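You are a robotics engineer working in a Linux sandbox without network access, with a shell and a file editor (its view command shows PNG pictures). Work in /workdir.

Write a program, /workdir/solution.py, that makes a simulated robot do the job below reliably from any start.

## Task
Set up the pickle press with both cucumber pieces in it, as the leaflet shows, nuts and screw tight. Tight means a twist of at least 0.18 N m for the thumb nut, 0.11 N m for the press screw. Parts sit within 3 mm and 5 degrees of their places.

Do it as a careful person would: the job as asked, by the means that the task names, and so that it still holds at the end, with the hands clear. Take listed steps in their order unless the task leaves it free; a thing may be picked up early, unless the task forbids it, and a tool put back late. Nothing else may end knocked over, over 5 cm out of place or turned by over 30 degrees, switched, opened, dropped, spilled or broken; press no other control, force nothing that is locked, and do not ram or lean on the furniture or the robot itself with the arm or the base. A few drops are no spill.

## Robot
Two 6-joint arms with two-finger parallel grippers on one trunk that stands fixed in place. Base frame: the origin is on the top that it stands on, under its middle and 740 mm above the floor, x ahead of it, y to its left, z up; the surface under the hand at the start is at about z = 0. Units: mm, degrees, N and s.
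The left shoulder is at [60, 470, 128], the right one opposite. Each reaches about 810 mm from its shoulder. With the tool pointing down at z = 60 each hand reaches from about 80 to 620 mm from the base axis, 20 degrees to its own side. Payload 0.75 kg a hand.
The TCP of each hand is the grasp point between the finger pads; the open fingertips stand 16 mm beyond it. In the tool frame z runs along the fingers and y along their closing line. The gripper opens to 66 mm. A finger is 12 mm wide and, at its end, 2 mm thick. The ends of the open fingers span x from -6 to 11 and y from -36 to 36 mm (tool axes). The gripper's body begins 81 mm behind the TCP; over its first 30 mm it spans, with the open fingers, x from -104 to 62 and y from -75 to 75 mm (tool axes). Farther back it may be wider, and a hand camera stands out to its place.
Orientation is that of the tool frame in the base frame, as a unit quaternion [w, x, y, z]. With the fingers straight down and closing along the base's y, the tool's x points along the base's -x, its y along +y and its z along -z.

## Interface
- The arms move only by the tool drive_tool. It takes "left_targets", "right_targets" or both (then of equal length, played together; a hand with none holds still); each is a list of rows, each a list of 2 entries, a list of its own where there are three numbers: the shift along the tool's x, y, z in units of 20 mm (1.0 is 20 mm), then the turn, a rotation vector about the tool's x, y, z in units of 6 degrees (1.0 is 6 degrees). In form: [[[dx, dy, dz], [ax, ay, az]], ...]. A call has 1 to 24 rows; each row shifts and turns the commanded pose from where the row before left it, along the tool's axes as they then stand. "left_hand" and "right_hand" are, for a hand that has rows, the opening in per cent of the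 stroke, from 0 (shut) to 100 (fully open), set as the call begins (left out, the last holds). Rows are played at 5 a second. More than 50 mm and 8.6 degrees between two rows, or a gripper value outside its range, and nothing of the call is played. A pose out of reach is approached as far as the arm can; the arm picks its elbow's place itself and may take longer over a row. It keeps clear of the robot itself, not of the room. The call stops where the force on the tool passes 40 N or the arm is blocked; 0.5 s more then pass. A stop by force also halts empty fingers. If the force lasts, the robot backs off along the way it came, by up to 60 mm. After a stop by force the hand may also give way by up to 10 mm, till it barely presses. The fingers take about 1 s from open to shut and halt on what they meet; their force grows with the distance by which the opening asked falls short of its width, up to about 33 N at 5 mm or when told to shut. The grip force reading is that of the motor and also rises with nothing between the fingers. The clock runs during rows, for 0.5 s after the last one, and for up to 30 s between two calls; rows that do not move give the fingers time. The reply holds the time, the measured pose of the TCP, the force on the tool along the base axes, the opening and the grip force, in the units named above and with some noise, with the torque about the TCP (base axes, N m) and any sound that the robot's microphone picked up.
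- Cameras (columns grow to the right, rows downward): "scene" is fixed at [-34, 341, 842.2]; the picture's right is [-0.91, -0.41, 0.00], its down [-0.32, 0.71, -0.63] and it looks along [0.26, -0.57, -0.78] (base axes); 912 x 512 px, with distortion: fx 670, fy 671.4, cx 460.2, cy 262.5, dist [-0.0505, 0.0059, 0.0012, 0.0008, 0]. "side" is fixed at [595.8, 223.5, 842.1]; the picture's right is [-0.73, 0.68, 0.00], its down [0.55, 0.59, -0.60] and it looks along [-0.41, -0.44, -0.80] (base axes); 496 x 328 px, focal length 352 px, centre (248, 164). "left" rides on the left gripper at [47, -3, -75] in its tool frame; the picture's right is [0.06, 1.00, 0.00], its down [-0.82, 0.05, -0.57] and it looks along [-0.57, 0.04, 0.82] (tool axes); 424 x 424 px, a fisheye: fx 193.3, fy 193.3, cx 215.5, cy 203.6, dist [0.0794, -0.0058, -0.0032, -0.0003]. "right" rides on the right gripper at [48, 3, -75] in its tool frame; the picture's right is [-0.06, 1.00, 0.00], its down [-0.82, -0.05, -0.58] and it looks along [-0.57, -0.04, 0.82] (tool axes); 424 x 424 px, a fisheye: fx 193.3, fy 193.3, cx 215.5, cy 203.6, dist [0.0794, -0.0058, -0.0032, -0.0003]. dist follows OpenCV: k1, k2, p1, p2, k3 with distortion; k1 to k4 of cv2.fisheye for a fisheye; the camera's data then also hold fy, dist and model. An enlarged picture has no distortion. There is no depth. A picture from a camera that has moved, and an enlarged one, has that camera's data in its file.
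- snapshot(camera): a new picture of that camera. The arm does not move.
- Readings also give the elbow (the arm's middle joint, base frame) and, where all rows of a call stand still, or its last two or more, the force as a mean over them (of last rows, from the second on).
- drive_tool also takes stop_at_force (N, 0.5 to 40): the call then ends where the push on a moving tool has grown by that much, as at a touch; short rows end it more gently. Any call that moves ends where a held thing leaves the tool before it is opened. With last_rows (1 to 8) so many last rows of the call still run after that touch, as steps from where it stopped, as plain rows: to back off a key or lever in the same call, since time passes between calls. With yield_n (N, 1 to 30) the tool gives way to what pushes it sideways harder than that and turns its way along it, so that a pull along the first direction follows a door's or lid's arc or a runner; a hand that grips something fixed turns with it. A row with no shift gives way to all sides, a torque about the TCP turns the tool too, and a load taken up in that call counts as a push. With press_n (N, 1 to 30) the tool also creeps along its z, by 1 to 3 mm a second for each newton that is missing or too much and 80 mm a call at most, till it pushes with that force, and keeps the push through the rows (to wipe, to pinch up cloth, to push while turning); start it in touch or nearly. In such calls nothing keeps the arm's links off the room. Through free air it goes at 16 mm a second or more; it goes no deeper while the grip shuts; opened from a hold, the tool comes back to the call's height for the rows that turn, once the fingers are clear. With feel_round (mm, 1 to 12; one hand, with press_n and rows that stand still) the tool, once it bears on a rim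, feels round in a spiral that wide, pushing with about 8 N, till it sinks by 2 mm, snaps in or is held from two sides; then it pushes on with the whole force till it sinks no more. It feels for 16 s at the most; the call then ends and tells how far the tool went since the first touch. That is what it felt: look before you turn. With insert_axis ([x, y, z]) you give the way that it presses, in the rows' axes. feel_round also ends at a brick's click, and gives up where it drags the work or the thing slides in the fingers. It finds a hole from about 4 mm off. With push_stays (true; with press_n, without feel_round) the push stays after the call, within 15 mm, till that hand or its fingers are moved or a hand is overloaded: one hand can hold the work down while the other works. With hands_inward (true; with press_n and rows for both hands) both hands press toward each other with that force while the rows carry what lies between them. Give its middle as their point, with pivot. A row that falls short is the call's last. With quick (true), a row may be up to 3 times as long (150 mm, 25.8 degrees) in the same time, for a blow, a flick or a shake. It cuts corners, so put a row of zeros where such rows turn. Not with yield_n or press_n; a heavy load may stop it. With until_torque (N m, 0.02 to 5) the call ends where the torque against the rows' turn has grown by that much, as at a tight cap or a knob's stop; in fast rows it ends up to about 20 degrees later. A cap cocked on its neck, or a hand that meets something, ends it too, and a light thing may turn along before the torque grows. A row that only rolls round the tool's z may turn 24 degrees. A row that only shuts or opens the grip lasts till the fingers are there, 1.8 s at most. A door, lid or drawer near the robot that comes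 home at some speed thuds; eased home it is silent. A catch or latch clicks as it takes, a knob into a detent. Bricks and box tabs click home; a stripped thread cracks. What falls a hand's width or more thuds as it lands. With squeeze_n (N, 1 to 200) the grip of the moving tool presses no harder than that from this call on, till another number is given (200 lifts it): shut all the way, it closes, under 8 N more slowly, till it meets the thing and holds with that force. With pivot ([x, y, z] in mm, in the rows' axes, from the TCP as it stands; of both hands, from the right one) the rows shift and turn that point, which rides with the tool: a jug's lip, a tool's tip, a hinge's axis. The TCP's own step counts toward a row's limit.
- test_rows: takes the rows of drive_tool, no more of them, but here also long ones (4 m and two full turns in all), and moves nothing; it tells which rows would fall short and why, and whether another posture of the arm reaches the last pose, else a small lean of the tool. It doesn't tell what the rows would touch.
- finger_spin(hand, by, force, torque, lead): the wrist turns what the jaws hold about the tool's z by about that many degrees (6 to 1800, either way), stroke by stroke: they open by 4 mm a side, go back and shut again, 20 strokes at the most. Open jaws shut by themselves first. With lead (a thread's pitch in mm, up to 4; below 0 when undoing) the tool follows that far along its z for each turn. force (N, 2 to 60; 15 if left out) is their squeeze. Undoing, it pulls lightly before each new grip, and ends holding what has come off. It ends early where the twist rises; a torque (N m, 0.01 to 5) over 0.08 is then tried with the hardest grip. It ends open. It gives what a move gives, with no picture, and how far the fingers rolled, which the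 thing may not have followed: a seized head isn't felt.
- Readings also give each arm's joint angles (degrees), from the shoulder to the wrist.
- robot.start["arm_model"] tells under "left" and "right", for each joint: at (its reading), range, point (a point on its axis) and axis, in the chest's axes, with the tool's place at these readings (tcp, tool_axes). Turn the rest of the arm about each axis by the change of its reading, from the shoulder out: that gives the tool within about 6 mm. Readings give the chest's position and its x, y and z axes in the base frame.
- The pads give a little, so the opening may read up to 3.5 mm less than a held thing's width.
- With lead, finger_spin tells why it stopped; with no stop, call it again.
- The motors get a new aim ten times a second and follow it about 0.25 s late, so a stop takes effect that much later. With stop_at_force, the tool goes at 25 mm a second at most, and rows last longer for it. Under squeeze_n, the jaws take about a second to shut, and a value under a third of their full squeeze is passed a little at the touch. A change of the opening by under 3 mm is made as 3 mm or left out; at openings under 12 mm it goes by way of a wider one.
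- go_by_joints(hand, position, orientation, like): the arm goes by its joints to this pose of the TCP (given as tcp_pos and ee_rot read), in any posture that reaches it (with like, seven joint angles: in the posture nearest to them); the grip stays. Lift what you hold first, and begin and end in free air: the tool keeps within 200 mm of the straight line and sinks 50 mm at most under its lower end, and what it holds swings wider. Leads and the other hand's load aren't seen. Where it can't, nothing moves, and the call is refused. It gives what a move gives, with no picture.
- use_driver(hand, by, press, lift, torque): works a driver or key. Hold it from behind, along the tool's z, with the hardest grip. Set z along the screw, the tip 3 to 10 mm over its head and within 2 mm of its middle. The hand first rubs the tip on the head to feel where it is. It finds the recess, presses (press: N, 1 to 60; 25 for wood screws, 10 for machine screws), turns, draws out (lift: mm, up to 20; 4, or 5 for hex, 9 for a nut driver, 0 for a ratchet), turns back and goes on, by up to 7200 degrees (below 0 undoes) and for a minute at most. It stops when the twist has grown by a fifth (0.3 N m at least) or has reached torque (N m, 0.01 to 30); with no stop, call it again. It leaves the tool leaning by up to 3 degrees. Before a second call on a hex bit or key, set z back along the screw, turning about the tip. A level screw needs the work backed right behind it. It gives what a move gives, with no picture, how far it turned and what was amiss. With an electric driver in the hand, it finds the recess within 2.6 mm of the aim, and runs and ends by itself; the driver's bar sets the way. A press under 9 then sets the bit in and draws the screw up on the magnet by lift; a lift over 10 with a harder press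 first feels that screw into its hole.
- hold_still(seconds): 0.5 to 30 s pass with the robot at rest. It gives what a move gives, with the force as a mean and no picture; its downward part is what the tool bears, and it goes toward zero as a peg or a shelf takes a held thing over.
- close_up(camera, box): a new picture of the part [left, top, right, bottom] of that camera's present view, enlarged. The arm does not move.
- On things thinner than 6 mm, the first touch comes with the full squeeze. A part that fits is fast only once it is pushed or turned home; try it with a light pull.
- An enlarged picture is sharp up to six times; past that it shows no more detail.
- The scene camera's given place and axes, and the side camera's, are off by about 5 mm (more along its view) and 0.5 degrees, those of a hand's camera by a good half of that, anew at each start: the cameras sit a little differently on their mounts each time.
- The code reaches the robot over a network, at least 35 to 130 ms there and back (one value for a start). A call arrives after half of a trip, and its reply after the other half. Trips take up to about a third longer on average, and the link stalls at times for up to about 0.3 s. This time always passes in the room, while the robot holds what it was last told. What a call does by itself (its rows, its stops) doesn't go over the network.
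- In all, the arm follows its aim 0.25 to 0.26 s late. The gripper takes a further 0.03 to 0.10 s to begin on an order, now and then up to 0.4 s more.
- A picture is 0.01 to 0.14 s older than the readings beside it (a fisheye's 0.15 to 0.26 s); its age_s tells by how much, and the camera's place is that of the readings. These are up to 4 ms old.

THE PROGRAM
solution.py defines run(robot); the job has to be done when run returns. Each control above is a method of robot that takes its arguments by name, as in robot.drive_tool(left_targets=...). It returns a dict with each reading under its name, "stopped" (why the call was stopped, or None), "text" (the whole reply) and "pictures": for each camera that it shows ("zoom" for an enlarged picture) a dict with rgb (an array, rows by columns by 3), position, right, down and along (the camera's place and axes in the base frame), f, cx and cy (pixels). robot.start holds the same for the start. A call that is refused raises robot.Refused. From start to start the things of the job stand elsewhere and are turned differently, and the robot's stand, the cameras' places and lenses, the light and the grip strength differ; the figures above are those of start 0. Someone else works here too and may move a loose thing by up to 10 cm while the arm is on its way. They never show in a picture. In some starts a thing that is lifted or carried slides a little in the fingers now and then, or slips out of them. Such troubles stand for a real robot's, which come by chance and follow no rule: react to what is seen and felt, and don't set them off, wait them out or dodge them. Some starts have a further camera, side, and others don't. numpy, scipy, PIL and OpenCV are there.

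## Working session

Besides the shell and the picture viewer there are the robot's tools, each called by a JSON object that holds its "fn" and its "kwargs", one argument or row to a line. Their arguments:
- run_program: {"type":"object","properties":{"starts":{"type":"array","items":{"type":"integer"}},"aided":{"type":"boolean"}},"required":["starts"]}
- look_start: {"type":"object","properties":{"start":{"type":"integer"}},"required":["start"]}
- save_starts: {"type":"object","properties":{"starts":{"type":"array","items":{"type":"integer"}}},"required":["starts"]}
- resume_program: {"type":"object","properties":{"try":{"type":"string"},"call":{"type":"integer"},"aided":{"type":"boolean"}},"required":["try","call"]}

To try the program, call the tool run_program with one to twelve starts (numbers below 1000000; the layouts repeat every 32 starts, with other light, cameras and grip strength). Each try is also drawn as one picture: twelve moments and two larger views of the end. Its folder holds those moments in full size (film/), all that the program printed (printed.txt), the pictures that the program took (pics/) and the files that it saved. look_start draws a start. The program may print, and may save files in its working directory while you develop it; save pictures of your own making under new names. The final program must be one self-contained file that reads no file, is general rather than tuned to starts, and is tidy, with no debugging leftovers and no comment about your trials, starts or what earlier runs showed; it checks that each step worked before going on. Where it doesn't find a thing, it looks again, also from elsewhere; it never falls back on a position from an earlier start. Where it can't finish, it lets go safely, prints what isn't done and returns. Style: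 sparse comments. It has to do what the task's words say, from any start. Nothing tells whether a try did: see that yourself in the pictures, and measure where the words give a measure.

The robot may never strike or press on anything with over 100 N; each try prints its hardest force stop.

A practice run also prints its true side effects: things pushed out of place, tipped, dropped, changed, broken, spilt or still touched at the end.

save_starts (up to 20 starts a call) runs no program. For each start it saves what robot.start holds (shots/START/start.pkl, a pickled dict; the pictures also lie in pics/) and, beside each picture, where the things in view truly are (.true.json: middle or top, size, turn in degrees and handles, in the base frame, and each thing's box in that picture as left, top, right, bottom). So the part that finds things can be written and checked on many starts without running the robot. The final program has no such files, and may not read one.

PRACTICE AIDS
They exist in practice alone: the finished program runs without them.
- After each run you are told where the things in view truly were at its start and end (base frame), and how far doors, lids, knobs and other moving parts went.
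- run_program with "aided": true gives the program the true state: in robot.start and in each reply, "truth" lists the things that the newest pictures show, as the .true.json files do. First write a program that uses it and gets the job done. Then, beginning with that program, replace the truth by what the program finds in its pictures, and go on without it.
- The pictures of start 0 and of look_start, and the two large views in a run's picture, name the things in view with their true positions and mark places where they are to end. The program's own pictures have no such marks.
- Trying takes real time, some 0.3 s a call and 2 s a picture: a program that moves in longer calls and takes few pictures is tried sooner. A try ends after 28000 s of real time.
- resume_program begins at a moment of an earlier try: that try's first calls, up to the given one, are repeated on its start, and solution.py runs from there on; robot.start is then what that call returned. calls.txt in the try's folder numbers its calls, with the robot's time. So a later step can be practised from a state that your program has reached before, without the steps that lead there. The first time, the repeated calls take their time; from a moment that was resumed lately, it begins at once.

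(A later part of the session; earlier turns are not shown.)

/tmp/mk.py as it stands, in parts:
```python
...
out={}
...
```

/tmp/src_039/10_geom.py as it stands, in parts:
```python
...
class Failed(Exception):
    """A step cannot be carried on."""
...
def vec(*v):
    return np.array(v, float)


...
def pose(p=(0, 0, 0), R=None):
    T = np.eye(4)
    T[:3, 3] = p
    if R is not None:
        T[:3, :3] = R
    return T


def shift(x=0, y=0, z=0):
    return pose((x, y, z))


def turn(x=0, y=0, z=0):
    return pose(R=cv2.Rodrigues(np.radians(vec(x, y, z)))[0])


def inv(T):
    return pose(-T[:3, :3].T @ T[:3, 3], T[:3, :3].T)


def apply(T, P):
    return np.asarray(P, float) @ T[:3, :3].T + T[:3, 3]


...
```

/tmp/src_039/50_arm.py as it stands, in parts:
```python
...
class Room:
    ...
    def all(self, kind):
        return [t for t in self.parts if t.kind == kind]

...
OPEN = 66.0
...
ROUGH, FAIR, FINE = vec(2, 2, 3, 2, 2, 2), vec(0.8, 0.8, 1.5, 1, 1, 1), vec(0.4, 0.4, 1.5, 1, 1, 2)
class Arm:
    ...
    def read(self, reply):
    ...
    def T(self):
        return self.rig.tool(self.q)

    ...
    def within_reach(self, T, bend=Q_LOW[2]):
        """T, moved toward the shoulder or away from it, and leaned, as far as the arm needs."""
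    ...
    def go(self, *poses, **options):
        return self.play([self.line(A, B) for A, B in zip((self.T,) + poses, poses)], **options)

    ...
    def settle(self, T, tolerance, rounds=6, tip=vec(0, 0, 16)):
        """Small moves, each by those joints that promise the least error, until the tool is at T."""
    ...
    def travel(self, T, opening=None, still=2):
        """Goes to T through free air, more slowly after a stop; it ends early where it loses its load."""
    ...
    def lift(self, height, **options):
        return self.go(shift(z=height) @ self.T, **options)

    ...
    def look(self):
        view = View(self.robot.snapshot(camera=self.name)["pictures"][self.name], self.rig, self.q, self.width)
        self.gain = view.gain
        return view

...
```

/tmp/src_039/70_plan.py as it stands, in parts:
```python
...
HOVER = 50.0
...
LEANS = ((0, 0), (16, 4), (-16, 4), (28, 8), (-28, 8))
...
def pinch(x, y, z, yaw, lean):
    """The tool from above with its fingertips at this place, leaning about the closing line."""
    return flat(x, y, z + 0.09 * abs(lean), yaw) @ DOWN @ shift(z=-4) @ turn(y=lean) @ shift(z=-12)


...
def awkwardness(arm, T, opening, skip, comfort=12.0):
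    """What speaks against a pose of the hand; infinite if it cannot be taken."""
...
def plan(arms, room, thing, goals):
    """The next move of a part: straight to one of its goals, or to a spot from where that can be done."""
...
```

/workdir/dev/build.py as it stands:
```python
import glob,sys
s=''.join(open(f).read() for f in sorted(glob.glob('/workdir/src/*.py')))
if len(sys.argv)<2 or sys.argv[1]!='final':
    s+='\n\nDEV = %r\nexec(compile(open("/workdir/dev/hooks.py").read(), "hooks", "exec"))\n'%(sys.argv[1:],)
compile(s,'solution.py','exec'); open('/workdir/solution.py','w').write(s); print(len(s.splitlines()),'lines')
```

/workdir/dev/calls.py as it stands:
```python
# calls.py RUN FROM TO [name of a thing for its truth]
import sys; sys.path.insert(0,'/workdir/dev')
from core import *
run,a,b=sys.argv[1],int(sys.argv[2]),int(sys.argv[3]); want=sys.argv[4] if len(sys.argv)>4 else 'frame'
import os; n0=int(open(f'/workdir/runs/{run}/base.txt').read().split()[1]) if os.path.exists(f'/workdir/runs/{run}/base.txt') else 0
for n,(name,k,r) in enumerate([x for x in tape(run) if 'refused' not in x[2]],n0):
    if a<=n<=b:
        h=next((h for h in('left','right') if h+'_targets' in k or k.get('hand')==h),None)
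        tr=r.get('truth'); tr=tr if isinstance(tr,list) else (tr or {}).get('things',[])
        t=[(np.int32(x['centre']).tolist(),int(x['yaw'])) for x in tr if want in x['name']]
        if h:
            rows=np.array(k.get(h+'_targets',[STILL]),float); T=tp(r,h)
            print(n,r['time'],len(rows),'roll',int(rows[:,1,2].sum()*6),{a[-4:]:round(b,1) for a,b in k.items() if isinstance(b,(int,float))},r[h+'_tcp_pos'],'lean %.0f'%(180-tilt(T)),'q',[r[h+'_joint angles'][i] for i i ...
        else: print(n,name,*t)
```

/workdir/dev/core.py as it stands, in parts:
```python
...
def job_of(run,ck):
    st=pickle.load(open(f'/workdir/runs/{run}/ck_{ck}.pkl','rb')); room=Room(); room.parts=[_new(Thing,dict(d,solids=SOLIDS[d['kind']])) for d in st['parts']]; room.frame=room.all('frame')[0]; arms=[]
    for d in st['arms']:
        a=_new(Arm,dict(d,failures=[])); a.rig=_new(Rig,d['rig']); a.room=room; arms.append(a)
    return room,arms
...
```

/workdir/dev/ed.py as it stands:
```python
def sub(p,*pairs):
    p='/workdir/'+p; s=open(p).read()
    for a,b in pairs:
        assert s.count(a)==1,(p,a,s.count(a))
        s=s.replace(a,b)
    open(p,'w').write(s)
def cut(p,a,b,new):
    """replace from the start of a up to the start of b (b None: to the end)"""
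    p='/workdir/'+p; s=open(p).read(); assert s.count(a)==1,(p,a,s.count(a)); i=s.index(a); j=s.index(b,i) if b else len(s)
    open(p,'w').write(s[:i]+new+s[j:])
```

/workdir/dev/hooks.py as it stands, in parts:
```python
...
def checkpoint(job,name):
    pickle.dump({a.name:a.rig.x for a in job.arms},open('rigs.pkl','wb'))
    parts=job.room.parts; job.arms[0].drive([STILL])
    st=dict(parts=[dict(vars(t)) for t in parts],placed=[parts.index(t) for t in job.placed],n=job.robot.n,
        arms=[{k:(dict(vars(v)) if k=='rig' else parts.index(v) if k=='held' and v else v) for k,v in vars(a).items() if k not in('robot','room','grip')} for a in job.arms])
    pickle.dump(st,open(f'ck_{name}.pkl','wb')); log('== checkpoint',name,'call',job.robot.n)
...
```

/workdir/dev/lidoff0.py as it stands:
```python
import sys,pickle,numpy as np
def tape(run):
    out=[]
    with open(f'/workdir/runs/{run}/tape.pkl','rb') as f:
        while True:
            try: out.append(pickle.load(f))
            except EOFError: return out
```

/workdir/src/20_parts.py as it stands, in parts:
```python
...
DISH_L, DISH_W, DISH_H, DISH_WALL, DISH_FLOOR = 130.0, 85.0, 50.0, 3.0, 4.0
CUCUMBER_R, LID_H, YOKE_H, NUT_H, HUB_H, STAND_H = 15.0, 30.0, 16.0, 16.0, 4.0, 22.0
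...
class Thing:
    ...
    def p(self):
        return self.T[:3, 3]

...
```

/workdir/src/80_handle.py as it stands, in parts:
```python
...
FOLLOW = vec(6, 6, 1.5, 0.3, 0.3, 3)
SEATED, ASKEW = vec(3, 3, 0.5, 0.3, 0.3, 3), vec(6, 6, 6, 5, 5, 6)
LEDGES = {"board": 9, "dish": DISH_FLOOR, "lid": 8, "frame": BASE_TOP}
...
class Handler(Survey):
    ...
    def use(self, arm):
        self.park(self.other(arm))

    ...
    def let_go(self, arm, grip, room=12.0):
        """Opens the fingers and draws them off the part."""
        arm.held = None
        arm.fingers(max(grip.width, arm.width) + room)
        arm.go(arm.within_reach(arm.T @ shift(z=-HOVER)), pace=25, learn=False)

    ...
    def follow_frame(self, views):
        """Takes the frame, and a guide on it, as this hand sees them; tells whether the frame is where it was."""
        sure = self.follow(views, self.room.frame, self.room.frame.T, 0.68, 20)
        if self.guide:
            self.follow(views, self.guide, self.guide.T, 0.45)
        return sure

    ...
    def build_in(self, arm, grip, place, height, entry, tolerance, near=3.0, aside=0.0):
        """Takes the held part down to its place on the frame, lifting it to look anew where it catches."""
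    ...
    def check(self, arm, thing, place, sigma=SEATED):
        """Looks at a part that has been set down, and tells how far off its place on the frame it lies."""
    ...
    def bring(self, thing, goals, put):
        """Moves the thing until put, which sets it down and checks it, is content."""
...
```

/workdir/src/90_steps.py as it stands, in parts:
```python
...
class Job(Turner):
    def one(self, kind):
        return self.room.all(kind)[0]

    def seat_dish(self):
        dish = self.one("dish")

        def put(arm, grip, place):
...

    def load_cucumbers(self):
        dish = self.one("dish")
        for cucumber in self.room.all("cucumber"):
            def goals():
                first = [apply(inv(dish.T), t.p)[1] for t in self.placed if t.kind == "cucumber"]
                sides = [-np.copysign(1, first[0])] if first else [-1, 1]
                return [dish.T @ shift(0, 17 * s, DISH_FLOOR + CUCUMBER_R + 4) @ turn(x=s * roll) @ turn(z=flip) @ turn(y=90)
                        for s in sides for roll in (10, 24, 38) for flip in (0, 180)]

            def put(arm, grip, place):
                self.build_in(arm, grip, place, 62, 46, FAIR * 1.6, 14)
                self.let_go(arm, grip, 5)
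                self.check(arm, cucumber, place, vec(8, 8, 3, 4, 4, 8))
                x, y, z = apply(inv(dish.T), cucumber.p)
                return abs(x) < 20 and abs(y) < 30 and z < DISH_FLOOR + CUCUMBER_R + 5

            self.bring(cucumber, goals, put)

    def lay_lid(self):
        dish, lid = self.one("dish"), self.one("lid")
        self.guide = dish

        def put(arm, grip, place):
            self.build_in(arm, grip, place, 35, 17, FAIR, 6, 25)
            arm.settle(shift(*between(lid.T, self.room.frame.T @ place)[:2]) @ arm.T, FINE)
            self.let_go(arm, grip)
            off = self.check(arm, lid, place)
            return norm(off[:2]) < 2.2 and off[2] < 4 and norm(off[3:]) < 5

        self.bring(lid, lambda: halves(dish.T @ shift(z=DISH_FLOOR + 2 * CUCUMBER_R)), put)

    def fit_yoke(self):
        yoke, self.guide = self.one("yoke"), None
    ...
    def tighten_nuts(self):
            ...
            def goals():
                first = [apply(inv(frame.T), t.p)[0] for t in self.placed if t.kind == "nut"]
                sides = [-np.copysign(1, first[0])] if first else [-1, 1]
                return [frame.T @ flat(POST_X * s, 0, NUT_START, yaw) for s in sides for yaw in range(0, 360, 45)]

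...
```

```bash
cd /workdir && cut -c1-170 runs/044_start102/log.txt | grep -v "settle\|frame"
```

```text
[ 134.0] PLAN cucumber [117.77  43.2   12.4 ] right final=True cost 0.7 lean 1 G [-9.  0. -0.] goal [ 344.46 -120.46   42.39] tilt 89>90
[ 145.8]   refit #77 True cucumber [117.94  41.96  13.49] h58.6 t90.4 s0.98/199 TRUE [119.0, 44.0, 15.0] -121.0 0
[ 149.9]   picked #80 w 28.1 off [ 0.19 -0.   -1.21  0.03  0.1  -0.17]
[ 157.0]   refit #84 True cucumber [ 344.96 -120.08  101.99] h89.1 t88.4 s0.83/132 TRUE [346.0, -119.0, 103.0] -91.0 0
[ 157.0]   inspect #84 w 27.8 off [-0.17 -0.32  0.4   0.03 -2.07  0.35] cucumber [ 344.96 -120.08  101.99] h89.1 t88.4 s0.83/132 TRUE [346.0, -119.0, 103.0] -91.0 0
[ 160.1]   sink True [0.62 0.73 3.32] F [-3.6 -3.7 -0.9]
[ 162.7]   sink True [0.23 0.23 1.59] F [1.9 1.4 9.7]
[ 162.7]   lower #87 [-0.23 -0.23 -2.59 -0.04  0.15 -0.01] F [1.9 1.4 9.7]
[ 167.8]   refit #92 True cucumber [ 344.43 -120.82   40.14] h89.8 t90.0 s0.95/190 TRUE [345.0, -120.0, 41.0] -90.0 0
[ 167.8]   check #92 [-0.4   0.58 -2.29 -0.02 -2.65  0.19]
[ 167.8] CUCUMBER 0.5802219145104885 0.39775415651200774 17.203856974591844
[ 167.8] PLAN cucumber [200.54 191.5   17.27] left final=True cost 12.2 lean 21 G [-9.98 -0.    3.31] goal [ 361.84 -121.53   45.88] tilt 95>90
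[ 179.2]   refit #96 True cucumber [199.86 192.29  18.72] h95.9 t92.8 s0.93/187 TRUE [201.0, 192.0, 19.0] 96.0 5
[ 187.0]   picked #102 w 28.1 off [-0.16  0.03  0.03 -0.14 -0.24 -0.11]
[ 194.7]   refit #107 True cucumber [ 360.81 -122.88  111.  ] h88.7 t94.0 s0.81/130 TRUE [361.0, -121.0, 111.0] 89.0 28
[ 194.7]   inspect #107 w 28.1 off [-1.06  0.04  2.46 -0.11 -1.82  0.06] cucumber [ 360.81 -122.88  111.  ] h88.7 t94.0 s0.81/130 TRUE [361.0, -121.0, 111.0] 89.0 28
[ 205.2]   sink True [1.17 0.26 3.5 ] F [-2.4  8.4 -1.9]
[ 213.7]   sink False [ -4.91   1.49 -18.64] F [ 1.  -0.9 17.8]
[ 213.7]   lower #119 [ 4.91 -1.49 17.64 -0.5  -2.47 -1.01] F [ 1.  -0.9 17.8]
[ 217.5]   refit #123 True cucumber [ 359.64 -125.22  101.87] h89.6 t93.5 s0.79/125 TRUE [360.0, -123.0, 102.0] 89.0 28
[ 217.5]   inspect #123 w 28.1 off [-2.15 -0.14  2.72 -0.13 -1.01 -0.05] cucumber [ 359.64 -125.22  101.87] h89.6 t93.5 s0.79/125 TRUE [360.0, -123.0, 102.0] 89.0 28
[ 222.6]   sink True [-0.27 -0.54 -2.82] F [-0.5 -0.5  1.1]
[ 231.0]   sink False [ -1.77   2.96 -17.87] F [-0.7  1.7 13.9]
[ 231.0]   lower #130 [ 1.77 -2.96 16.87 -1.64 -1.15  0.1 ] F [-0.7  1.7 13.9]
[ 235.4]   refit #134 True cucumber [ 361.59 -126.09  106.66] h89.6 t92.4 s0.78/124 TRUE [362.0, -123.0, 107.0] 89.0 27
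[ 235.4]   inspect #134 w 28.1 off [-2.77 -0.16  2.98 -0.13 -0.63 -0.04] cucumber [ 361.59 -126.09  106.66] h89.6 t92.4 s0.78/124 TRUE [362.0, -123.0, 107.0] 89.0 27
[ 238.7]   sink True [ 0.13  0.4  -1.01] F [ 1.  -3.4  0.1]
[ 248.7]   sink False [ -1.7    2.94 -17.8 ] F [-1.5  5.9 15. ]
[ 248.7]   lower #140 [ 1.7  -2.94 16.8  -0.81 -1.85 -0.09] F [-1.5  5.9 15. ]
[ 253.6]   refit #144 True cucumber [ 361.99 -126.66  106.85] h89.6 t92.6 s0.76/122 TRUE [363.0, -123.0, 107.0] 89.0 28
[ 253.6]   inspect #144 w 28.1 off [-3.14 -0.14  3.19 -0.13 -0.44 -0.08] cucumber [ 361.99 -126.66  106.85] h89.6 t92.6 s0.76/122 TRUE [363.0, -123.0, 107.0] 89.0 28
[ 259.6]   sink True [ 0.36 -0.95  7.63] F [-4.7 10.2 -2.8]
[ 268.0]   sink False [ -0.62   3.32 -17.52] F [-2.   3.2 20.1]
[ 268.0]   lower #152 [ 0.62 -3.32 16.52 -0.95 -1.26 -0.61] F [-2.   3.2 20.1]
[ 272.6]   refit #156 True cucumber [ 361.   -128.29   99.52] h89.6 t91.7 s0.76/122 TRUE [362.0, -124.0, 100.0] 89.0 27
[ 272.6]   inspect #156 w 28.1 off [-3.3  -0.14  3.26 -0.13 -0.36 -0.07] cucumber [ 361.   -128.29   99.52] h89.6 t91.7 s0.76/122 TRUE [362.0, -124.0, 100.0] 89.0 27
[ 275.6]   sink True [-0.2  -0.57 -1.78] F [-1.9  5.  -1.5]
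[ 284.1]   sink False [ -1.86   3.1  -17.69] F [-0.4  1.8 14.1]
[ 284.1]   lower #162 [ 1.86 -3.1  16.69 -1.09 -1.61 -0.33] F [-0.4  1.8 14.1]
[ 288.7]   refit #166 True cucumber [ 362.32 -127.57  106.58] h89.5 t92.3 s0.77/123 TRUE [363.0, -124.0, 107.0] 89.0 27
[ 288.7]   inspect #166 w 28.1 off [-3.4  -0.12  3.37 -0.13 -0.3  -0.08] cucumber [ 362.32 -127.57  106.58] h89.5 t92.3 s0.77/123 TRUE [363.0, -124.0, 107.0] 89.0 27
[ 292.3]   sink True [-0.46  0.28 -0.64] F [0.4 0.2 0. ]
[ 301.9]   sink False [ -1.04   2.99 -17.6 ] F [-0.5  0.1 16.7]
[ 301.9]   lower #172 [ 1.04 -2.99 16.6  -0.51 -1.77 -0.59] F [-0.5  0.1 16.7]
[ 320.1]   sink False [ -1.43   7.75 -10.  ] F [ 1.1 -1.6 30.7]
[ 320.1]   lower #182 [ 1.43 -7.75  8.5  -1.64  0.96  1.82] F [ 1.1 -1.6 30.7]
[ 323.2] PLAN cucumber [130.   0.  15.] right final=True cost 1.3 lean 0 G [-9.  0. -0.] goal [ 361.51 -130.08   45.15] tilt 90>90
[ 335.3]   refit #188 True cucumber [132.96  -5.98  14.22] h88.9 t91.3 s0.96/193 TRUE [134.0, -4.0, 15.0] 89.0 0
[ 335.3] !! pick Retry  1450
[ 335.3] PLAN cucumber [132.96  -5.98  14.22] right final=True cost 1.2 lean 1 G [-9.  0. -0.] goal [ 361.51 -130.08   45.15] tilt 91>90
[ 338.7]   refit #191 True cucumber [133.14  -6.02  14.4 ] h88.9 t91.4 s0.98/200 TRUE [134.0, -4.0, 15.0] 89.0 0
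[ 342.8]   picked #194 w 28.1 off [-0.79  0.03  0.21 -0.19 -0.08 -0.02]
[ 349.5]   refit #198 True cucumber [ 361.48 -129.54  104.  ] h90.4 t86.8 s0.68/109 TRUE [362.0, -128.0, 105.0] 90.0 24
[ 349.5]   inspect #198 w 28.1 off [-1.56 -0.23  2.66 -0.19 -3.36  0.7 ] cucumber [ 361.48 -129.54  104.  ] h90.4 t86.8 s0.68/109 TRUE [362.0, -128.0, 105.0] 90.0 24
[ 353.6]   sink True [ 0.09 -0.14 -0.97] F [-3.1 -3.6 -0.3]
[ 356.2]   sink True [-0.27 -1.17 -2.04] F [0.2 0.5 1.5]
[ 356.2]   lower #202 [ 0.27  1.17  1.04  0.04  0.21 -0.1 ] F [0.2 0.5 1.5]
[ 364.0]   refit #209 True cucumber [ 365.65 -131.43   42.68] h90.8 t87.2 s0.69/87 TRUE [368.0, -128.0, 41.0] 89.0 0
[ 364.0]   check #209 [  4.18 -10.06  -2.39   2.98  -0.09   1.13]
[ 364.0] CUCUMBER -10.033552990235464 -21.230609263739893 20.579566046627228
[ 368.8] wall 313
```

```bash
cd /workdir && python3 dev/calls.py 044_start102 170 190 cucumber | cut -c1-230; cat dev/show.py; python3 dev/show.py 044_start102 4 165 175 176 177 187 190 197 208
```

```text
170 298.2 6 roll 0 {} [356.4, -127.0, 74.2] lean 31 q [54.5, 37.2, -24.2] w 27.8 F [1.1, -2.8, 17.4] ([364, -127, 62], 89) ([342, -125, 40], -92)
171 300.0 6 roll 0 {} [356.5, -127.4, 74.4] lean 31 q [54.8, 36.6, -24.4] w 27.8 F [-0.6, -0.6, 17.8] ([364, -128, 62], 89) ([342, -126, 40], -92)
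172 301.9 7 roll 0 {} [356.3, -127.8, 74.4] lean 31 q [55.0, 36.3, -24.5] w 27.8 F [-0.5, 0.1, 16.7] ([364, -128, 62], 89) ([342, -126, 40], -92)
173 305.0 9 roll 0 {} [356.5, -128.1, 83.6] lean 31 q [55.1, 34.3, -25.2] w 28.1 F [-2.3, 3.9, -1.3] ([364, -129, 72], 88) ([343, -126, 48], -93)
174 309.9 21 roll -7 {} [128.6, 8.0, 45.9] lean 15 q [19.8, 100.4, -14.1] w 28.1 F [1.0, -1.4, 1.3] ([131, 7, 35], 90) ([102, 9, 23], -92)
175 snapshot ([131, 7, 35], 90) ([102, 9, 23], -92)
176 311.1 3 roll 0 {} [128.7, 4.9, 37.5] lean 16 q [20.6, 101.2, -14.5] w 28.1 F [-0.7, -0.3, 7.8] ([132, 3, 26], 90) ([102, 5, 15], -91)
177 312.3 3 roll 0 {} [129.5, 4.7, 36.2] lean 16 q [20.6, 101.5, -14.5] w 28.1 F [2.6, -0.8, 14.3] ([132, 3, 25], 90) ([102, 5, 14], -91)
178 313.4 3 roll 0 {} [129.3, 4.6, 36.2] lean 16 q [20.6, 101.6, -14.5] w 28.1 F [1.7, 0.6, 15.9] ([132, 3, 25], 90) ([102, 5, 14], -91)
179 314.6 3 roll 0 {} [129.1, 4.4, 36.1] lean 16 q [20.6, 101.7, -14.5] w 28.1 F [0.9, 0.9, 19.0] ([132, 3, 25], 90) ([102, 4, 14], -91)
180 316.6 7 roll 0 {} [129.2, -2.5, 36.2] lean 17 q [21.5, 100.3, -14.4] w 28.1 F [-2.7, 9.5, 16.1] ([132, -4, 25], 90) ([102, -2, 14], -92)
181 318.3 6 roll 0 {} [129.1, -2.3, 35.9] lean 17 q [21.3, 100.7, -14.2] w 28.1 F [1.3, -1.7, 25.2] ([132, -4, 25], 91) ([102, -3, 14], -91)
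182 320.1 6 roll 0 {} [129.9, -1.9, 35.4] lean 17 q [21.2, 101.1, -14.1] w 28.1 F [1.1, -1.6, 30.7] ([133, -4, 25], 91) ([103, -3, 14], -91)
183 321.2 2 roll 0 {'hand': 63.6} [135.5, -1.3, 35.6] lean 18 q [21.2, 101.1, -14.1] w 41.2 F [3.4, -0.2, 24.0] ([133, -4, 15], 91) ([102, -3, 14], -91)
184 323.2 7 roll -1 {} [138.2, 9.9, 88.4] lean 19 q [14.3, 100.7, -14.2] w 42.0 F [0.1, 0.9, -3.4] ([134, -4, 15], 89) ([70, 21, 15], -104)
185 329.9 21 roll -87 {'hand': 100.0} [300.4, 393.1, 289.6] lean 2 q [-19.3, 98.2, 15.9] w 66.1 F [3.7, -2.0, 2.7] ([134, -4, 15], 89) ([70, 21, 15], -104)
186 335.3 24 roll -89 {'hand': 100.0} [129.2, -0.5, 71.4] lean 2 q [27.1, 81.8, -8.3] w 65.8 F [-0.6, 1.1, 1.4] ([134, -4, 15], 89) ([70, 21, 15], -104)
187 snapshot ([134, -4, 15], 89) ([70, 21, 15], -104)
188 close_up ([134, -4, 15], 89) ([70, 21, 15], -104)
189 338.7 5 roll 1 {'hand': 100.0} [133.1, -3.9, 70.7] lean 2 q [27.2, 81.7, -7.6] w 65.8 F [-1.1, -5.6, 0.3] ([134, -4, 15], 89) ([70, 21, 15], -104)
190 snapshot ([134, -4, 15], 89) ([70, 21, 15], -104)
import sys; sys.path.insert(0,'/workdir/dev')
from core import *
arms,V=views_of(sys.argv[1]); N=list(map(int,sys.argv[3:])) or [v.n for v in V if v.zoom][-12:]; print(N)
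ims=[draw(v,[]) for n in N for v in V if v.n==n]
mont(ims,'/tmp/a.png',min(len(ims),int(sys.argv[2])),{1:900,2:620,3:480}.get(int(sys.argv[2]),400))
[165, 175, 176, 177, 187, 190, 197, 208]
```

View /tmp/a.png

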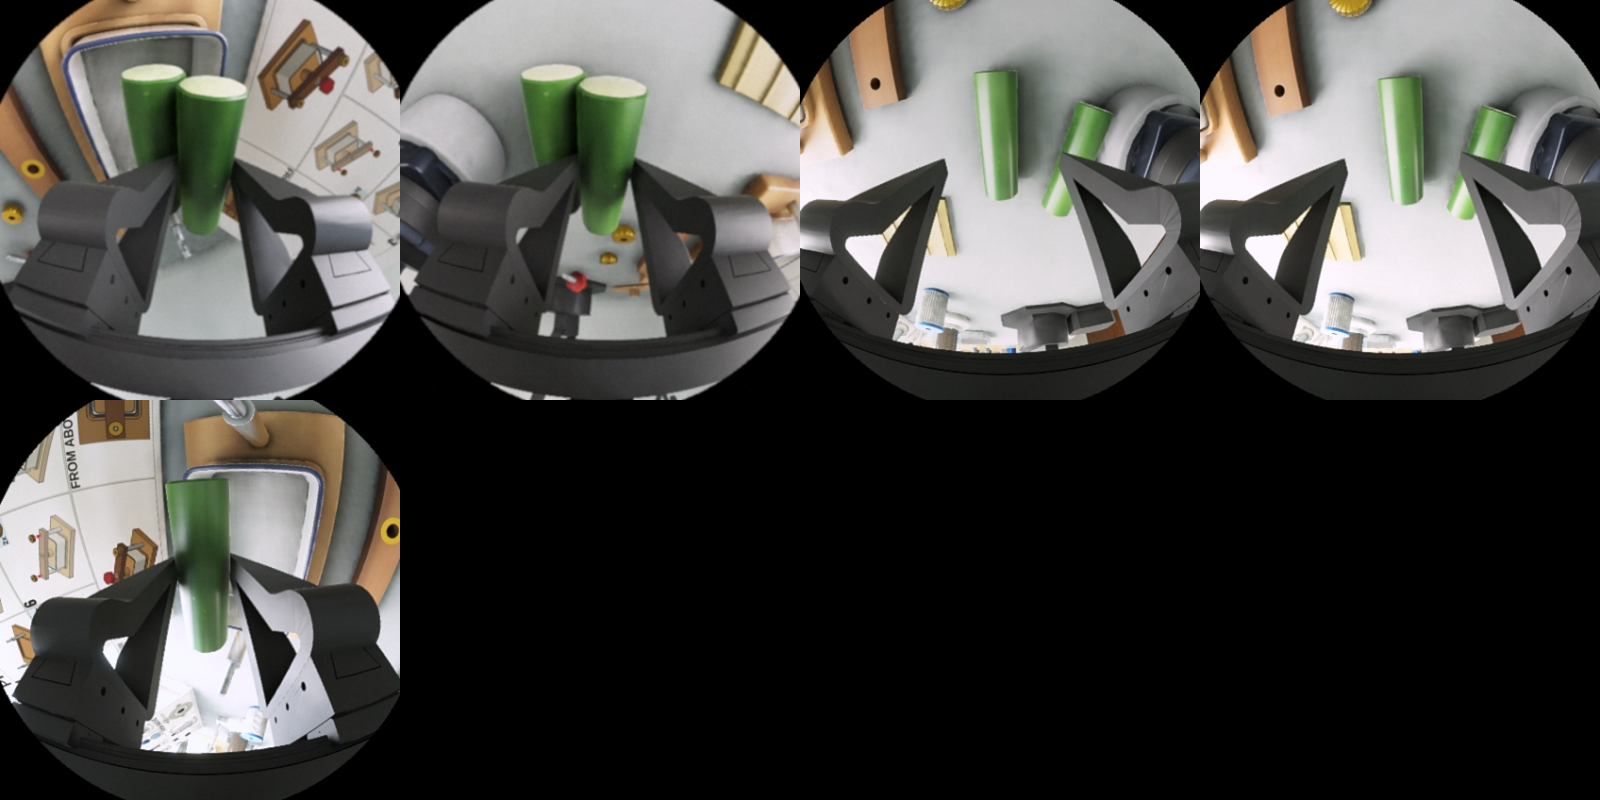

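```bash
cd /workdir && cat > /tmp/cu5.py <<'E'
import sys,re,os; sys.path.insert(0,'/workdir/dev')
from lidoff0 import tape
import numpy as np
for run in sorted(os.listdir('runs')):
    if not re.match(r'0(34|35|39|43)_',run) or not os.path.exists(f'runs/{run}/ck_load_cucumbers.pkl'): continue
    L=open(f'runs/{run}/log.txt').read(); seg=L[L.index('== checkpoint seat_dish'):L.index('== checkpoint load_cuc')]
    chk=list(map(int,re.findall(r'check #(\d+)',seg))); low=re.findall(r'lower #(\d+) \[(.*?)\] F \[(.*?)\]',seg); T=[x for x in tape(run) if 'refused' not in x[2]]
    def ys(n):
        tr=T[n][2].get('truth'); tr=tr if isinstance(tr,list) else tr['things']; d=[x for x in tr if x['name']=='enamel dish']
        if not d: return '?'
        d=d[0]; return [int(x['centre'][0]-d['centre'][0]) for x in tr if 'cucu' in x['name'] and x['centre'][2]>35]
    s=run
    for c in chk:
        n,o,F=[l for l in low if int(l[0])<c][-1]; n=int(n); k=T[n][1]; h='left' if 'left_targets' in k else 'right'; q=T[n][2][h+'_ee_rot']; zx=2*(q[1]*q[3]+q[0]*q[2])
        s+=f' | {h[0]} roll {np.degrees(np.arcsin(zx)):3.0f} dz {float(o.split()[2]):4.1f} Fz {float(F.split()[2]):3.0f} {ys(n)}>{ys(n+1)}>{ys(n+2)}>{ys(c)}'
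    print(s)
E
python3 /tmp/cu5.py
```

```text
034_start68 | r roll  26 dz -1.4 Fz   1 [15]>[22]>[22]>[22] | r roll -23 dz -0.6 Fz   7 [-19, 25]>[-22, 25]>[-22, 23]>[-22, 23]
034_start69 | r roll  24 dz  1.2 Fz   1 [17]>[17]>[17]>[17] | r roll -24 dz  0.7 Fz   4 [24, -20]>[25, -23]>[25, -21]>[25, -21]
034_start70 | l roll  25 dz -2.1 Fz   2 [15]>[17]>[16]>[16] | r roll -25 dz  0.8 Fz   4 [18, -13]>[22, -17]>[22, -17]>[22, -17]
034_start72 | r roll  25 dz -1.8 Fz   2 [16]>[18]>[17]>[17] | r roll -21 dz  1.3 Fz  10 [24, -14]>[24, -20]>[24, -19]>[24, -19]
034_start73 | r roll  24 dz  1.3 Fz   2 [16]>[17]>[16]>[16] | r roll -25 dz  5.9 Fz  14 [18, -17]>[19, -23]>[20, -23]>[20, -23]
034_start74 | l roll  25 dz -1.9 Fz   1 [15]>[16]>[16]>[16] | r roll -24 dz  8.4 Fz  14 [-16, 17]>[-24, 25]>[-24, 25]>[-24, 25]
034_start75 | r roll  27 dz -0.1 Fz   1 [13]>[19]>[19]>[19] | r roll -25 dz  0.8 Fz   7 [-16, 23]>[-23, 25]>[-23, 24]>[-23, 24]
035_start77 | l roll  24 dz -2.9 Fz   5 [16]>[17]>[17]>[17] | r roll -28 dz  4.4 Fz  13 [-14, 22]>[-24, 25]>[-25, 23]>[-25, 23]
035_start78 | r roll  23 dz -0.8 Fz   1 [14]>[20]>[21]>[21] | r roll -23 dz  0.1 Fz   5 [25, -19]>[25, -24]>[17, -20]>[17, -20]
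035_start79 | l roll  24 dz  0.8 Fz  -2 [17]>[23]>[21]>[21] | r roll -24 dz  1.8 Fz   1 [-16, 21]>[-16, 24]>[-16, 24]>[-16, 24]
035_start80 | l roll  22 dz -3.0 Fz  10 [16]>[18]>[17]>[17] | r roll -27 dz  2.6 Fz  11 [-18, 21]>[-24, 24]>[-22, 24]>[-22, 24]
035_start81 | l roll  23 dz -2.0 Fz  -0 [16]>[18]>[22]>[22] | r roll -22 dz  0.2 Fz   5 [-17, 22]>[-20, 24]>[-18, 24]>[-18, 24]
035_start82 | r roll  25 dz  0.2 Fz   2 [16]>[16]>[16]>[16] | r roll -25 dz -0.5 Fz   4 [25, -19]>[25, -24]>[24, -24]>[24, -24]
035_start83 | r roll  25 dz -0.2 Fz   0 [17]>[19]>[19]>[19] | r roll -23 dz  2.7 Fz  10 [21, -18]>[22, -24]>[23, -24]>[23, -24]
035_start84 | l roll  25 dz -3.4 Fz  -1 [14]>[16]>[15]>[15] | r roll -23 dz  5.3 Fz  18 [16, -17]>[21, -24]>[21, -24]>[21, -24]
035_start85 | l roll  25 dz  0.7 Fz   2 [15]>[16]>[16]>[16] | l roll -22 dz  2.3 Fz   7 [-18, 24]>[-24, 25]>[-25, 24]>[-25, 24]
035_start86 | r roll  22 dz -1.8 Fz   1 [16]>[17]>[17]>[17] | r roll -25 dz -0.5 Fz   6 [-18, 24]>[-23, 24]>[-20, 24]>[-20, 24]
035_start87 | r roll  22 dz  1.4 Fz   1 [16]>[16]>[17]>[17] | r roll -27 dz  1.6 Fz  12 [24, -18]>[25, -23]>[24, -23]>[24, -23]
039_start88 | r roll  22 dz -3.0 Fz   2 [15]>[17]>[17]>[17] | r roll -25 dz  1.9 Fz   9 [-16, 22]>[-19, 23]>[-18, 22]>[-18, 22]
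039_start89 | l roll  23 dz -3.3 Fz  -0 [15]>[17]>[21]>[21] | r roll -27 dz  3.8 Fz  11 [23, -16]>[25, -24]>[25, -21]>[25, -21]
039_start90 | r roll  27 dz -2.7 Fz   1 [16]>[18]>[17]>[17] | r roll -23 dz  2.4 Fz  10 [25, -16]>[24, -24]>[23, -24]>[23, -24]
039_start91 | r roll  27 dz  1.6 Fz   0 [14]>[20]>[20]>[20] | r roll -23 dz  1.9 Fz  10 [-19, 19]>[-24, 24]>[-24, 25]>[-24, 25]
039_start92 | l roll  26 dz -4.2 Fz   4 [17]>[17]>[17]>[17] | r roll -26 dz  0.7 Fz   8 [-18, 24]>[-24, 24]>[-25, 24]>[-25, 24]
039_start93 | r roll  26 dz -1.1 Fz   1 [16]>[22]>[22]>[22] | r roll -22 dz  5.3 Fz  12 [-14, 24]>[-22, 25]>[-22, 24]>[-22, 24]
039_start94 | r roll  26 dz -0.8 Fz   3 [16]>[18]>[16]>[16] | r roll -23 dz  6.3 Fz  13 [-15, 18]>[-23, 22]>[-23, 22]>[-23, 22]
039_start95 | r roll  27 dz -1.6 Fz   2 [15]>[22]>[22]>[22] | r roll -22 dz  1.8 Fz   5 [-15, 22]>[-24, 24]>[-21, 24]>[-21, 24]
039_start96 | r roll  20 dz -1.3 Fz   1 [15]>[15]>[15]>[15] | r roll -24 dz  6.4 Fz  16 [16, -18]>[25, -23]>[23, -24]>[23, -24]
039_start97 | l roll  26 dz -3.6 Fz  -1 [16]>[18]>[18]>[18] | l roll -22 dz  2.0 Fz   6 [-16, 24]>[-24, 25]>[-24, 24]>[-24, 24]
039_start99 | l roll  29 dz -3.1 Fz   3 [15]>[22]>[22]>[22] | r roll -23 dz  0.3 Fz   1 [25, -18]>[25, -21]>[23, -21]>[23, -21]
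043_start102 | r roll  23 dz -1.2 Fz   2 [16]>[17]>[17]>[17] | r roll -26 dz  1.6 Fz   6 [-17, 25]>[-21, 25]>[-21, 25]>[-21, 25]
043_start108 | r roll  25 dz -0.8 Fz   1 [16]>[17]>[16]>[16] | r roll -25 dz  1.0 Fz   8 [-17, 24]>[-23, 25]>[-23, 24]>[-23, 24]
```

```bash
cd /workdir && PYTHONPATH=dev python3 - <<'E'
from ed import *
cut('src/90_steps.py','    def load_cucumbers','    def lay_lid','''    def load_cucumbers(self):
        dish, pieces = self.one("dish"), self.room.all("cucumber")

        def goals():
            first = [apply(inv(dish.T), t.p)[1] for t in pieces if t in self.placed]
            sides = [-np.copysign(1, first[0])] if first else [-1, 1]
            return [dish.T @ shift(0, 17 * s, DISH_FLOOR + CUCUMBER_R + 4) @ turn(x=s * roll) @ turn(z=flip) @ turn(y=90)
                    for s in sides for roll in (10, 24, 38) for flip in (0, 180)]

        def lies_well(arm, piece, aside=0.0):
            self.check(arm, piece, inv(self.room.frame.T) @ piece.T, ROLLED)
            x, y, z = apply(inv(dish.T), piece.p)
            return abs(x) < 20 and aside <= abs(y) < 30 and z < DISH_FLOOR + CUCUMBER_R + 5

        def put(arm, grip, place):
            piece, first = arm.held, [t for t in pieces if t in self.placed]
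            self.build_in(arm, grip, place, 62, 46, FAIR * 1.6, 14)
            y = apply(inv(dish.T), piece.p)[1]
            arm.go(pose(dish.T[:3, 1] * (np.copysign(21, y) - y)) @ arm.T, learn=False)
            self.let_go(arm, grip, 5)
            piece.T = shift(z=dish.p[2] + DISH_FLOOR + CUCUMBER_R - piece.p[2]) @ piece.T
            well = lies_well(arm, piece, 0 if first else 12)  # the next piece needs room for the fingers
            self.placed = [t for t in self.placed if t not in first or lies_well(arm, t)]
            return well

        for piece in pieces * 2:
            if piece not in self.placed:
                self.bring(piece, goals, put)
        if not all(piece in self.placed for piece in pieces):
            raise Failed("the cucumber pieces do not stay in the dish")

''')
sub('src/80_handle.py',('SEATED, ASKEW = vec(3, 3, 0.5, 0.3, 0.3, 3), vec(6, 6, 6, 5, 5, 6)','SEATED, ROLLED, ASKEW = vec(3, 3, 0.5, 0.3, 0.3, 3), vec(8, 8, 3, 4, 4, 8), vec(6, 6, 6, 5, 5, 6)'))
E
cat > /tmp/cu6.py <<'E'
import sys,re,os; sys.path.insert(0,'/workdir/dev')
from core import *
for run in ('043_start102','043_start108','039_start97','039_start96'):
    room,arms=job_of(run,'seat_dish'); dish=room.all('dish')[0]; c=room.all('cucumber')[0]; out=[]
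    goals=[dish.T @ shift(0, 17 * s, DISH_FLOOR + CUCUMBER_R + 4) @ turn(x=s * roll) @ turn(z=flip) @ turn(y=90) for s in (-1,1) for roll in (10, 24, 38) for flip in (0, 180)]
    for y in(0,4,8,10,12,-12,14):
        c.T=dish.T@shift(5,y,19)@turn(y=90); m=plan(arms,room,c,goals); out.append(f'{y}: {m.arm and m.arm.name[0]} {m.final} {m.cost:.0f} o{m.grip and m.grip.opening}')
    print(run,room.frame.p.round(),' | '.join(out))
E
python3 /tmp/cu6.py
```

```text
043_start102 [ 344. -120.    1.] 0: r True 13 o38 | 4: r True 20 o38 | 8: r True inf o48 | 10: r True inf o48 | 12: r True 21 o40 | -12: r True 21 o40 | 14: r True inf o48
043_start108 [ 401. -111.    1.] 0: r True 13 o38 | 4: r True 20 o38 | 8: r True inf o48 | 10: r True inf o48 | 12: r True 21 o40 | -12: r True 21 o40 | 14: r True inf o48
039_start97 [290. -74.  -0.] 0: r True 13 o38 | 4: r True 19 o38 | 8: r True inf o48 | 10: r True inf o48 | 12: r True 21 o40 | -12: r True 21 o40 | 14: r True inf o48
039_start96 [ 394. -171.    0.] 0: r True 13 o38 | 4: r True 20 o38 | 8: r True inf o48 | 10: r True inf o48 | 12: r True 21 o40 | -12: r True 21 o40 | 14: r True inf o48
```

```bash
cd /workdir && PYTHONPATH=dev python3 - <<'E'
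from ed import *
cut('src/90_steps.py','    def load_cucumbers','    def lay_lid','''    def lies_flat(self, arm, piece):
        """Looks at a piece that should lie on the floor of the dish, and tells whether it does."""
        dish = self.one("dish")
        sunk = shift(z=dish.p[2] + DISH_FLOOR + CUCUMBER_R - piece.p[2]) @ piece.T
        self.check(arm, piece, inv(self.room.frame.T) @ sunk, ROLLED)
        x, y, z = apply(inv(dish.T), piece.p)
        return abs(x) < 20 and abs(y) < 30 and z < DISH_FLOOR + CUCUMBER_R + 5

    def make_room(self, piece):
        """Closed fingers roll a piece from the middle of the dish to its wall, or they would dig into it with the next."""
        dish = self.one("dish")
        for _ in range(4):
            x, y, _ = apply(inv(dish.T), piece.p)
            side = np.copysign(1, y)
            if abs(y) > 14:
                return
            poses = [(cost, pinch(x, y - 22 * side, DISH_FLOOR + 18, flip, lean)) for flip in (0, 180) for lean, cost in LEANS]
            _, arm, G = min(((cost + awkwardness(arm, dish.T @ G, 0, [piece, dish]), arm, G)
                             for arm in self.arms for cost, G in poses), key=lambda o: o[0])
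            self.use(arm)
            arm.travel(arm.within_reach(dish.T @ shift(z=HOVER) @ G), OPEN, still=4)
            self.follow_frame([arm.look()])
            arm.go(dish.T @ shift(z=38) @ G, opening=0, still=5)
            arm.settle(dish.T @ shift(z=35) @ G, FAIR * 1.6)
            arm.go(dish.T @ G, dish.T @ shift(y=27 * side - y) @ G, pace=6, learn=False)
            arm.lift(HOVER, learn=False)
            piece.T = pose(dish.T[:3, 1] * (22 * side - y)) @ piece.T
            self.lies_flat(arm, piece)
        raise Failed("the first cucumber piece leaves no room for the second")

    def load_cucumbers(self):
        dish, pieces = self.one("dish"), self.room.all("cucumber")

        def goals():
            sides = [-np.copysign(1, apply(inv(dish.T), t.p)[1]) for t in self.built("cucumber")] or [-1, 1]
            return [dish.T @ shift(0, 17 * s, DISH_FLOOR + CUCUMBER_R + 4) @ turn(x=s * roll) @ turn(z=flip) @ turn(y=90)
                    for s in sides for roll in (10, 24, 38) for flip in (0, 180)]

        def put(arm, grip, place):
            piece = arm.held
            self.build_in(arm, grip, place, 62, 46, FAIR * 1.6, 14)
            y = apply(inv(dish.T), piece.p)[1]
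            arm.go(pose(dish.T[:3, 1] * (np.copysign(21, y) - y)) @ arm.T, learn=False)
            self.let_go(arm, grip, 5)
            well = self.lies_flat(arm, piece)
            self.placed = [t for t in self.placed if t not in pieces or self.lies_flat(arm, t)]
            return well

        for piece in pieces * 2:
            if piece not in self.placed:
                for first in self.built("cucumber"):
                    self.make_room(first)
                self.bring(piece, goals, put)
        if len(self.built("cucumber")) < len(pieces):
            raise Failed("the cucumber pieces do not stay in the dish")

''')
sub('src/90_steps.py',('''        return self.room.all(kind)[0]
''','''        return self.room.all(kind)[0]

    def built(self, kind):
        return [t for t in self.placed if t.kind == kind]
'''),('''                first = [apply(inv(frame.T), t.p)[0] for t in self.placed if t.kind == "nut"]
                sides = [-np.copysign(1, first[0])] if first else [-1, 1]
''','''                sides = [-np.copysign(1, apply(inv(frame.T), t.p)[0]) for t in self.built("nut")] or [-1, 1]
'''))
E
cat > dev/x.py <<'E'
self=job; dish = self.one("dish"); cucumber=self.room.all("cucumber")[0]
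def goals(): return [dish.T @ shift(0, 1, DISH_FLOOR + CUCUMBER_R + 0.5) @ turn(x=r) @ turn(z=flip) @ turn(y=90) for r in (0,10,-10) for flip in (0, 180)]
def put(arm, grip, place):
    self.build_in(arm, grip, place, 62, 46, FAIR * 1.6, 14); self.let_go(arm, grip, 5)
    return self.lies_flat(arm,cucumber)
self.bring(cucumber, goals, put); checkpoint(job,'seat_dish')
self.load_cucumbers()
E
python3 dev/build.py x 043_start102 seat_dish
```

```text
1938 lines
```

{"fn": "resume_program", "kwargs": {
  "try": "043_start102",
  "call": 73,
  "aided": true
}}

```text
start 102: the program ran to its end; ended at 230 s after 60 calls; force stops 0; side effects: none; picture: runs/045_start102/film.png
truly, at the start (base frame, mm): enamel dish middle [426.0, 114.0, 25.0], turned -89.0 degrees; cucumber piece middle [201.0, 192.0, 19.0], turned 96.0 degrees; cucumber piece middle [119.0, 44.0, 15.0], turned -121.0 degrees; drop lid middle [244.0, -466.0, 15.0], turned -161.0 degrees; yoke bar middle [224.0, -151.0, 8.0], turned -90.0 degrees; thumb nut middle [161.0, -117.0, 8.0], turned 104.0 degrees; thumb nut middle [149.0, -205.0, 8.0], turned 44.0 degrees; press screw middle [82.0, -301.0, 21.0], turned 115.0 degrees; bamboo board middle [256.0, 103.0, 5.0], turned -96.0 degrees; press frame middle [345.0, -120.0, 62.0], turned -90.0 degrees; screw stand middle [250.0, -298.0, 11.0], turned -90.0 degrees; leaflet middle [547.0, -192.0, 133.0], turned -95.0 degrees; new cartridge middle [285.0, 300.0, 38.0], turned 90.0 degrees; lock knob middle [305.0, 470.0, 159.0], turned -90.0 degrees
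truly, at the end (base frame, mm): enamel dish middle [344.0, -119.0, 47.0], turned -90.0 degrees; cucumber piece middle [369.0, -122.0, 41.0], turned 90.0 degrees; cucumber piece middle [321.0, -118.0, 41.0], turned -90.0 degrees; drop lid middle [244.0, -466.0, 15.0], turned -161.0 degrees; yoke bar middle [224.0, -151.0, 8.0], turned -90.0 degrees; thumb nut middle [161.0, -117.0, 8.0], turned 104.0 degrees; thumb nut middle [149.0, -205.0, 8.0], turned 44.0 degrees; press screw middle [82.0, -301.0, 21.0], turned 115.0 degrees; lock knob middle [305.0, 470.0, 159.0], turned -90.0 degrees; filter housing middle [305.0, 470.0, 87.0], turned 90.0 degrees; stained cartridge middle [305.0, 470.0, 70.0], turned 90.0 degrees; new cartridge middle [285.0, 300.0, 38.0], turned 90.0 degrees; screw stand middle [250.0, -298.0, 11.0], turned -90.0 degrees; leaflet middle [564.0, 500.0, 133.0], turned -90.0 degrees; leaflet middle [547.0, -192.0, 133.0], turned -95.0 degrees; press frame middle [345.0, -120.0, 62.0], turned -90.0 degrees
```

```bash
cd /workdir && cut -c1-170 runs/045_start102/log.txt | grep -v "frame"; python3 dev/calls.py 045_start102 93 106 cucumber | cut -c1-200
```

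```text
[ 134.0] PLAN cucumber [117.77  43.2   12.4 ] right final=True cost 0.7 lean 1 G [-9.  0. -0.] goal [ 343.46 -120.46   42.39] tilt 89>90
[ 145.8]   refit #77 True cucumber [117.95  41.98  13.47] h58.6 t90.4 s0.98/199 TRUE [119.0, 44.0, 15.0] -121.0 0
[ 149.9]   picked #80 w 27.8 off [-0.9   0.   -1.89 -0.02  0.01 -0.04]
[ 156.8]   refit #84 True cucumber [ 344.01 -121.91  101.04] h89.2 t88.4 s0.82/132 TRUE [345.0, -121.0, 102.0] -91.0 0
[ 156.8]   inspect #84 w 27.8 off [-1.14 -0.32 -0.25 -0.02 -2.2   0.33] cucumber [ 344.01 -121.91  101.04] h89.2 t88.4 s0.82/132 TRUE [345.0, -121.0, 102.0] -91.0 0
[ 160.0]   sink True [-0.61 -0.31  0.86] F [-2.6 -4.5 -0.5]
[ 162.5]   sink True [ 0.02  0.26 -0.06] F [0.8 0.5 3.6]
[ 162.5]   lower #87 [-0.02 -0.26 -0.94  0.02 -0.    0.11] F [0.8 0.5 3.6]
[ 167.7]   refit #92 True cucumber [ 343.9  -121.05   40.18] h90.0 t90.0 s0.99/198 TRUE [345.0, -120.0, 41.0] -90.0 0
[ 167.7]   check #92 [-0.02  0.55 -1.82  0.01 -2.49  0.21]
[ 168.6] == checkpoint seat_dish call 93
[ 173.6]   settle [-0.1   0.54 -2.41] -> [-0.41  0.42 -0.42  0.13 -0.02  0.07] 1 True
[ 180.5]   refit #102 True cucumber [ 321.5  -120.98   41.57] h89.9 t91.9 s0.98/197 TRUE [323.0, -120.0, 41.0] -90.0 79
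[ 180.5]   check #102 [-1.12  0.11 -0.14 -2.01  0.25 -0.05]
[ 180.5] PLAN cucumber [200.54 191.5   17.27] left final=True cost 12.2 lean 21 G [-9.98 -0.    3.31] goal [ 361.61 -121.64   45.77] tilt 95>90
[ 191.9]   refit #106 True cucumber [199.71 192.28  18.92] h95.8 t92.8 s0.92/186 TRUE [201.0, 192.0, 19.0] 96.0 5
[ 195.6]   settle [-1.57  2.07 -1.06] -> [ 0.64 -1.08  1.39 -0.51 -0.32  0.07] 2 True
[ 198.3]   picked #111 w 28.1 off [-0.82 -0.02  0.31  0.1  -0.31  0.12]
[ 206.0]   refit #116 True cucumber [ 362.07 -122.62  108.18] h88.3 t94.4 s0.80/132 TRUE [362.0, -122.0, 109.0] 89.0 28
[ 206.0]   inspect #116 w 28.1 off [-1.05  0.16  2.66  0.11 -2.38  0.2 ] cucumber [ 362.07 -122.62  108.18] h88.3 t94.4 s0.80/132 TRUE [362.0, -122.0, 109.0] 89.0 28
[ 210.2]   settle [ 1.23 -2.49 -0.42] -> [ 0.87  0.03  0.28  0.03 -0.32  0.08] 2 True
[ 211.7]   sink True [ 0.28  1.59 -0.61] F [-1.8  3.5 -1.4]
[ 214.5]   sink True [-0.43 -0.36 -2.87] F [  5.  -11.3   0.8]
[ 214.5]   lower #121 [ 0.43  0.36  1.87  0.29 -0.08 -0.1 ] F [  5.  -11.3   0.8]
[ 223.7]   refit #129 True cucumber [ 370.08 -128.93   36.99] h91.1 t88.0 s0.67/136 TRUE [369.0, -122.0, 41.0] 90.0 0
[ 223.7]   check #129 [ 5.13 -5.63 -3.52  1.97  0.01  1.55]
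[ 226.8]   refit #132 True cucumber [ 320.66 -118.23   40.33] h89.7 t91.9 s1.00/92 TRUE [321.0, -118.0, 41.0] -90.0 68
[ 226.8]   check #132 [-1.17  3.1  -0.42  0.25 -0.   -0.38]
[ 230.2] wall 74
93 168.6 1 roll 0 {} [344.5, -115.0, 120.4] lean 1 q [21.2, 81.5, -37.6] w 65.8 F [0.5, -0.1, -2.2] ([201, 192, 19], 96) ([345, -120, 41], -90)
94 170.6 7 roll 0 {'hand': 100.0} [365.4, -119.6, 109.6] lean 2 q [23.1, 80.7, -40.5] w 65.8 F [0.5, 1.3, 2.6] ([201, 192, 19], 96) ([345, -120, 41], -90)
95 snapshot ([201, 192, 19], 96) ([345, -120, 41], -90)
96 172.5 6 roll 0 {'hand': 0.0} [365.2, -120.5, 97.0] lean 2 q [23.5, 82.5, -40.8] w 0.0 F [1.4, -0.1, 2.1] ([201, 192, 19], 96) ([345, -120, 41], -90)
97 173.6 3 roll 0 {} [365.5, -120.4, 95.0] lean 2 q [23.7, 82.5, -40.8] w 0.0 F [-0.9, -0.5, 1.6] ([201, 192, 19], 96) ([345, -120, 41], -90)
98 177.6 17 roll 0 {} [339.2, -120.4, 59.9] lean 2 q [23.0, 90.9, -38.5] w 0.0 F [4.3, 5.6, -0.4] ([201, 192, 19], 96) ([323, -120, 41], -90)
99 179.0 4 roll 0 {} [338.6, -118.2, 110.5] lean 2 q [19.7, 85.8, -38.4] w 0.0 F [0.1, -0.9, -3.6] ([201, 192, 19], 96) ([323, -120, 41], -90)
100 180.5 5 roll 0 {'hand': 100.0} [338.7, -117.5, 131.0] lean 2 q [18.7, 83.2, -38.4] w 65.5 F [-1.1, -0.5, -2.8] ([201, 192, 19], 96) ([323, -120, 41], -90)
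101 snapshot ([201, 192, 19], 96) ([323, -120, 41], -90)
102 close_up ([201, 192, 19], 96) ([323, -120, 41], -90)
103 186.9 20 roll 89 {'hand': 100.0} [299.7, -386.0, 289.3] lean 2 q [-19.4, 98.2, 18.8] w 65.5 F [3.2, 2.0, 2.4] ([201, 192, 19], 96) ([323, -120, 41], -90)
104 191.9 22 roll 84 {'hand': 100.0} [198.9, 214.5, 70.9] lean 20 q [-14.0, 139.6, -43.1] w 65.8 F [0.8, 0.0, 3.0] ([201, 192, 19], 96) ([323, -120, 41], -90)
105 snapshot ([201, 192, 19], 96) ([323, -120, 41], -90)
106 close_up ([201, 192, 19], 96) ([323, -120, 41], -90)
```

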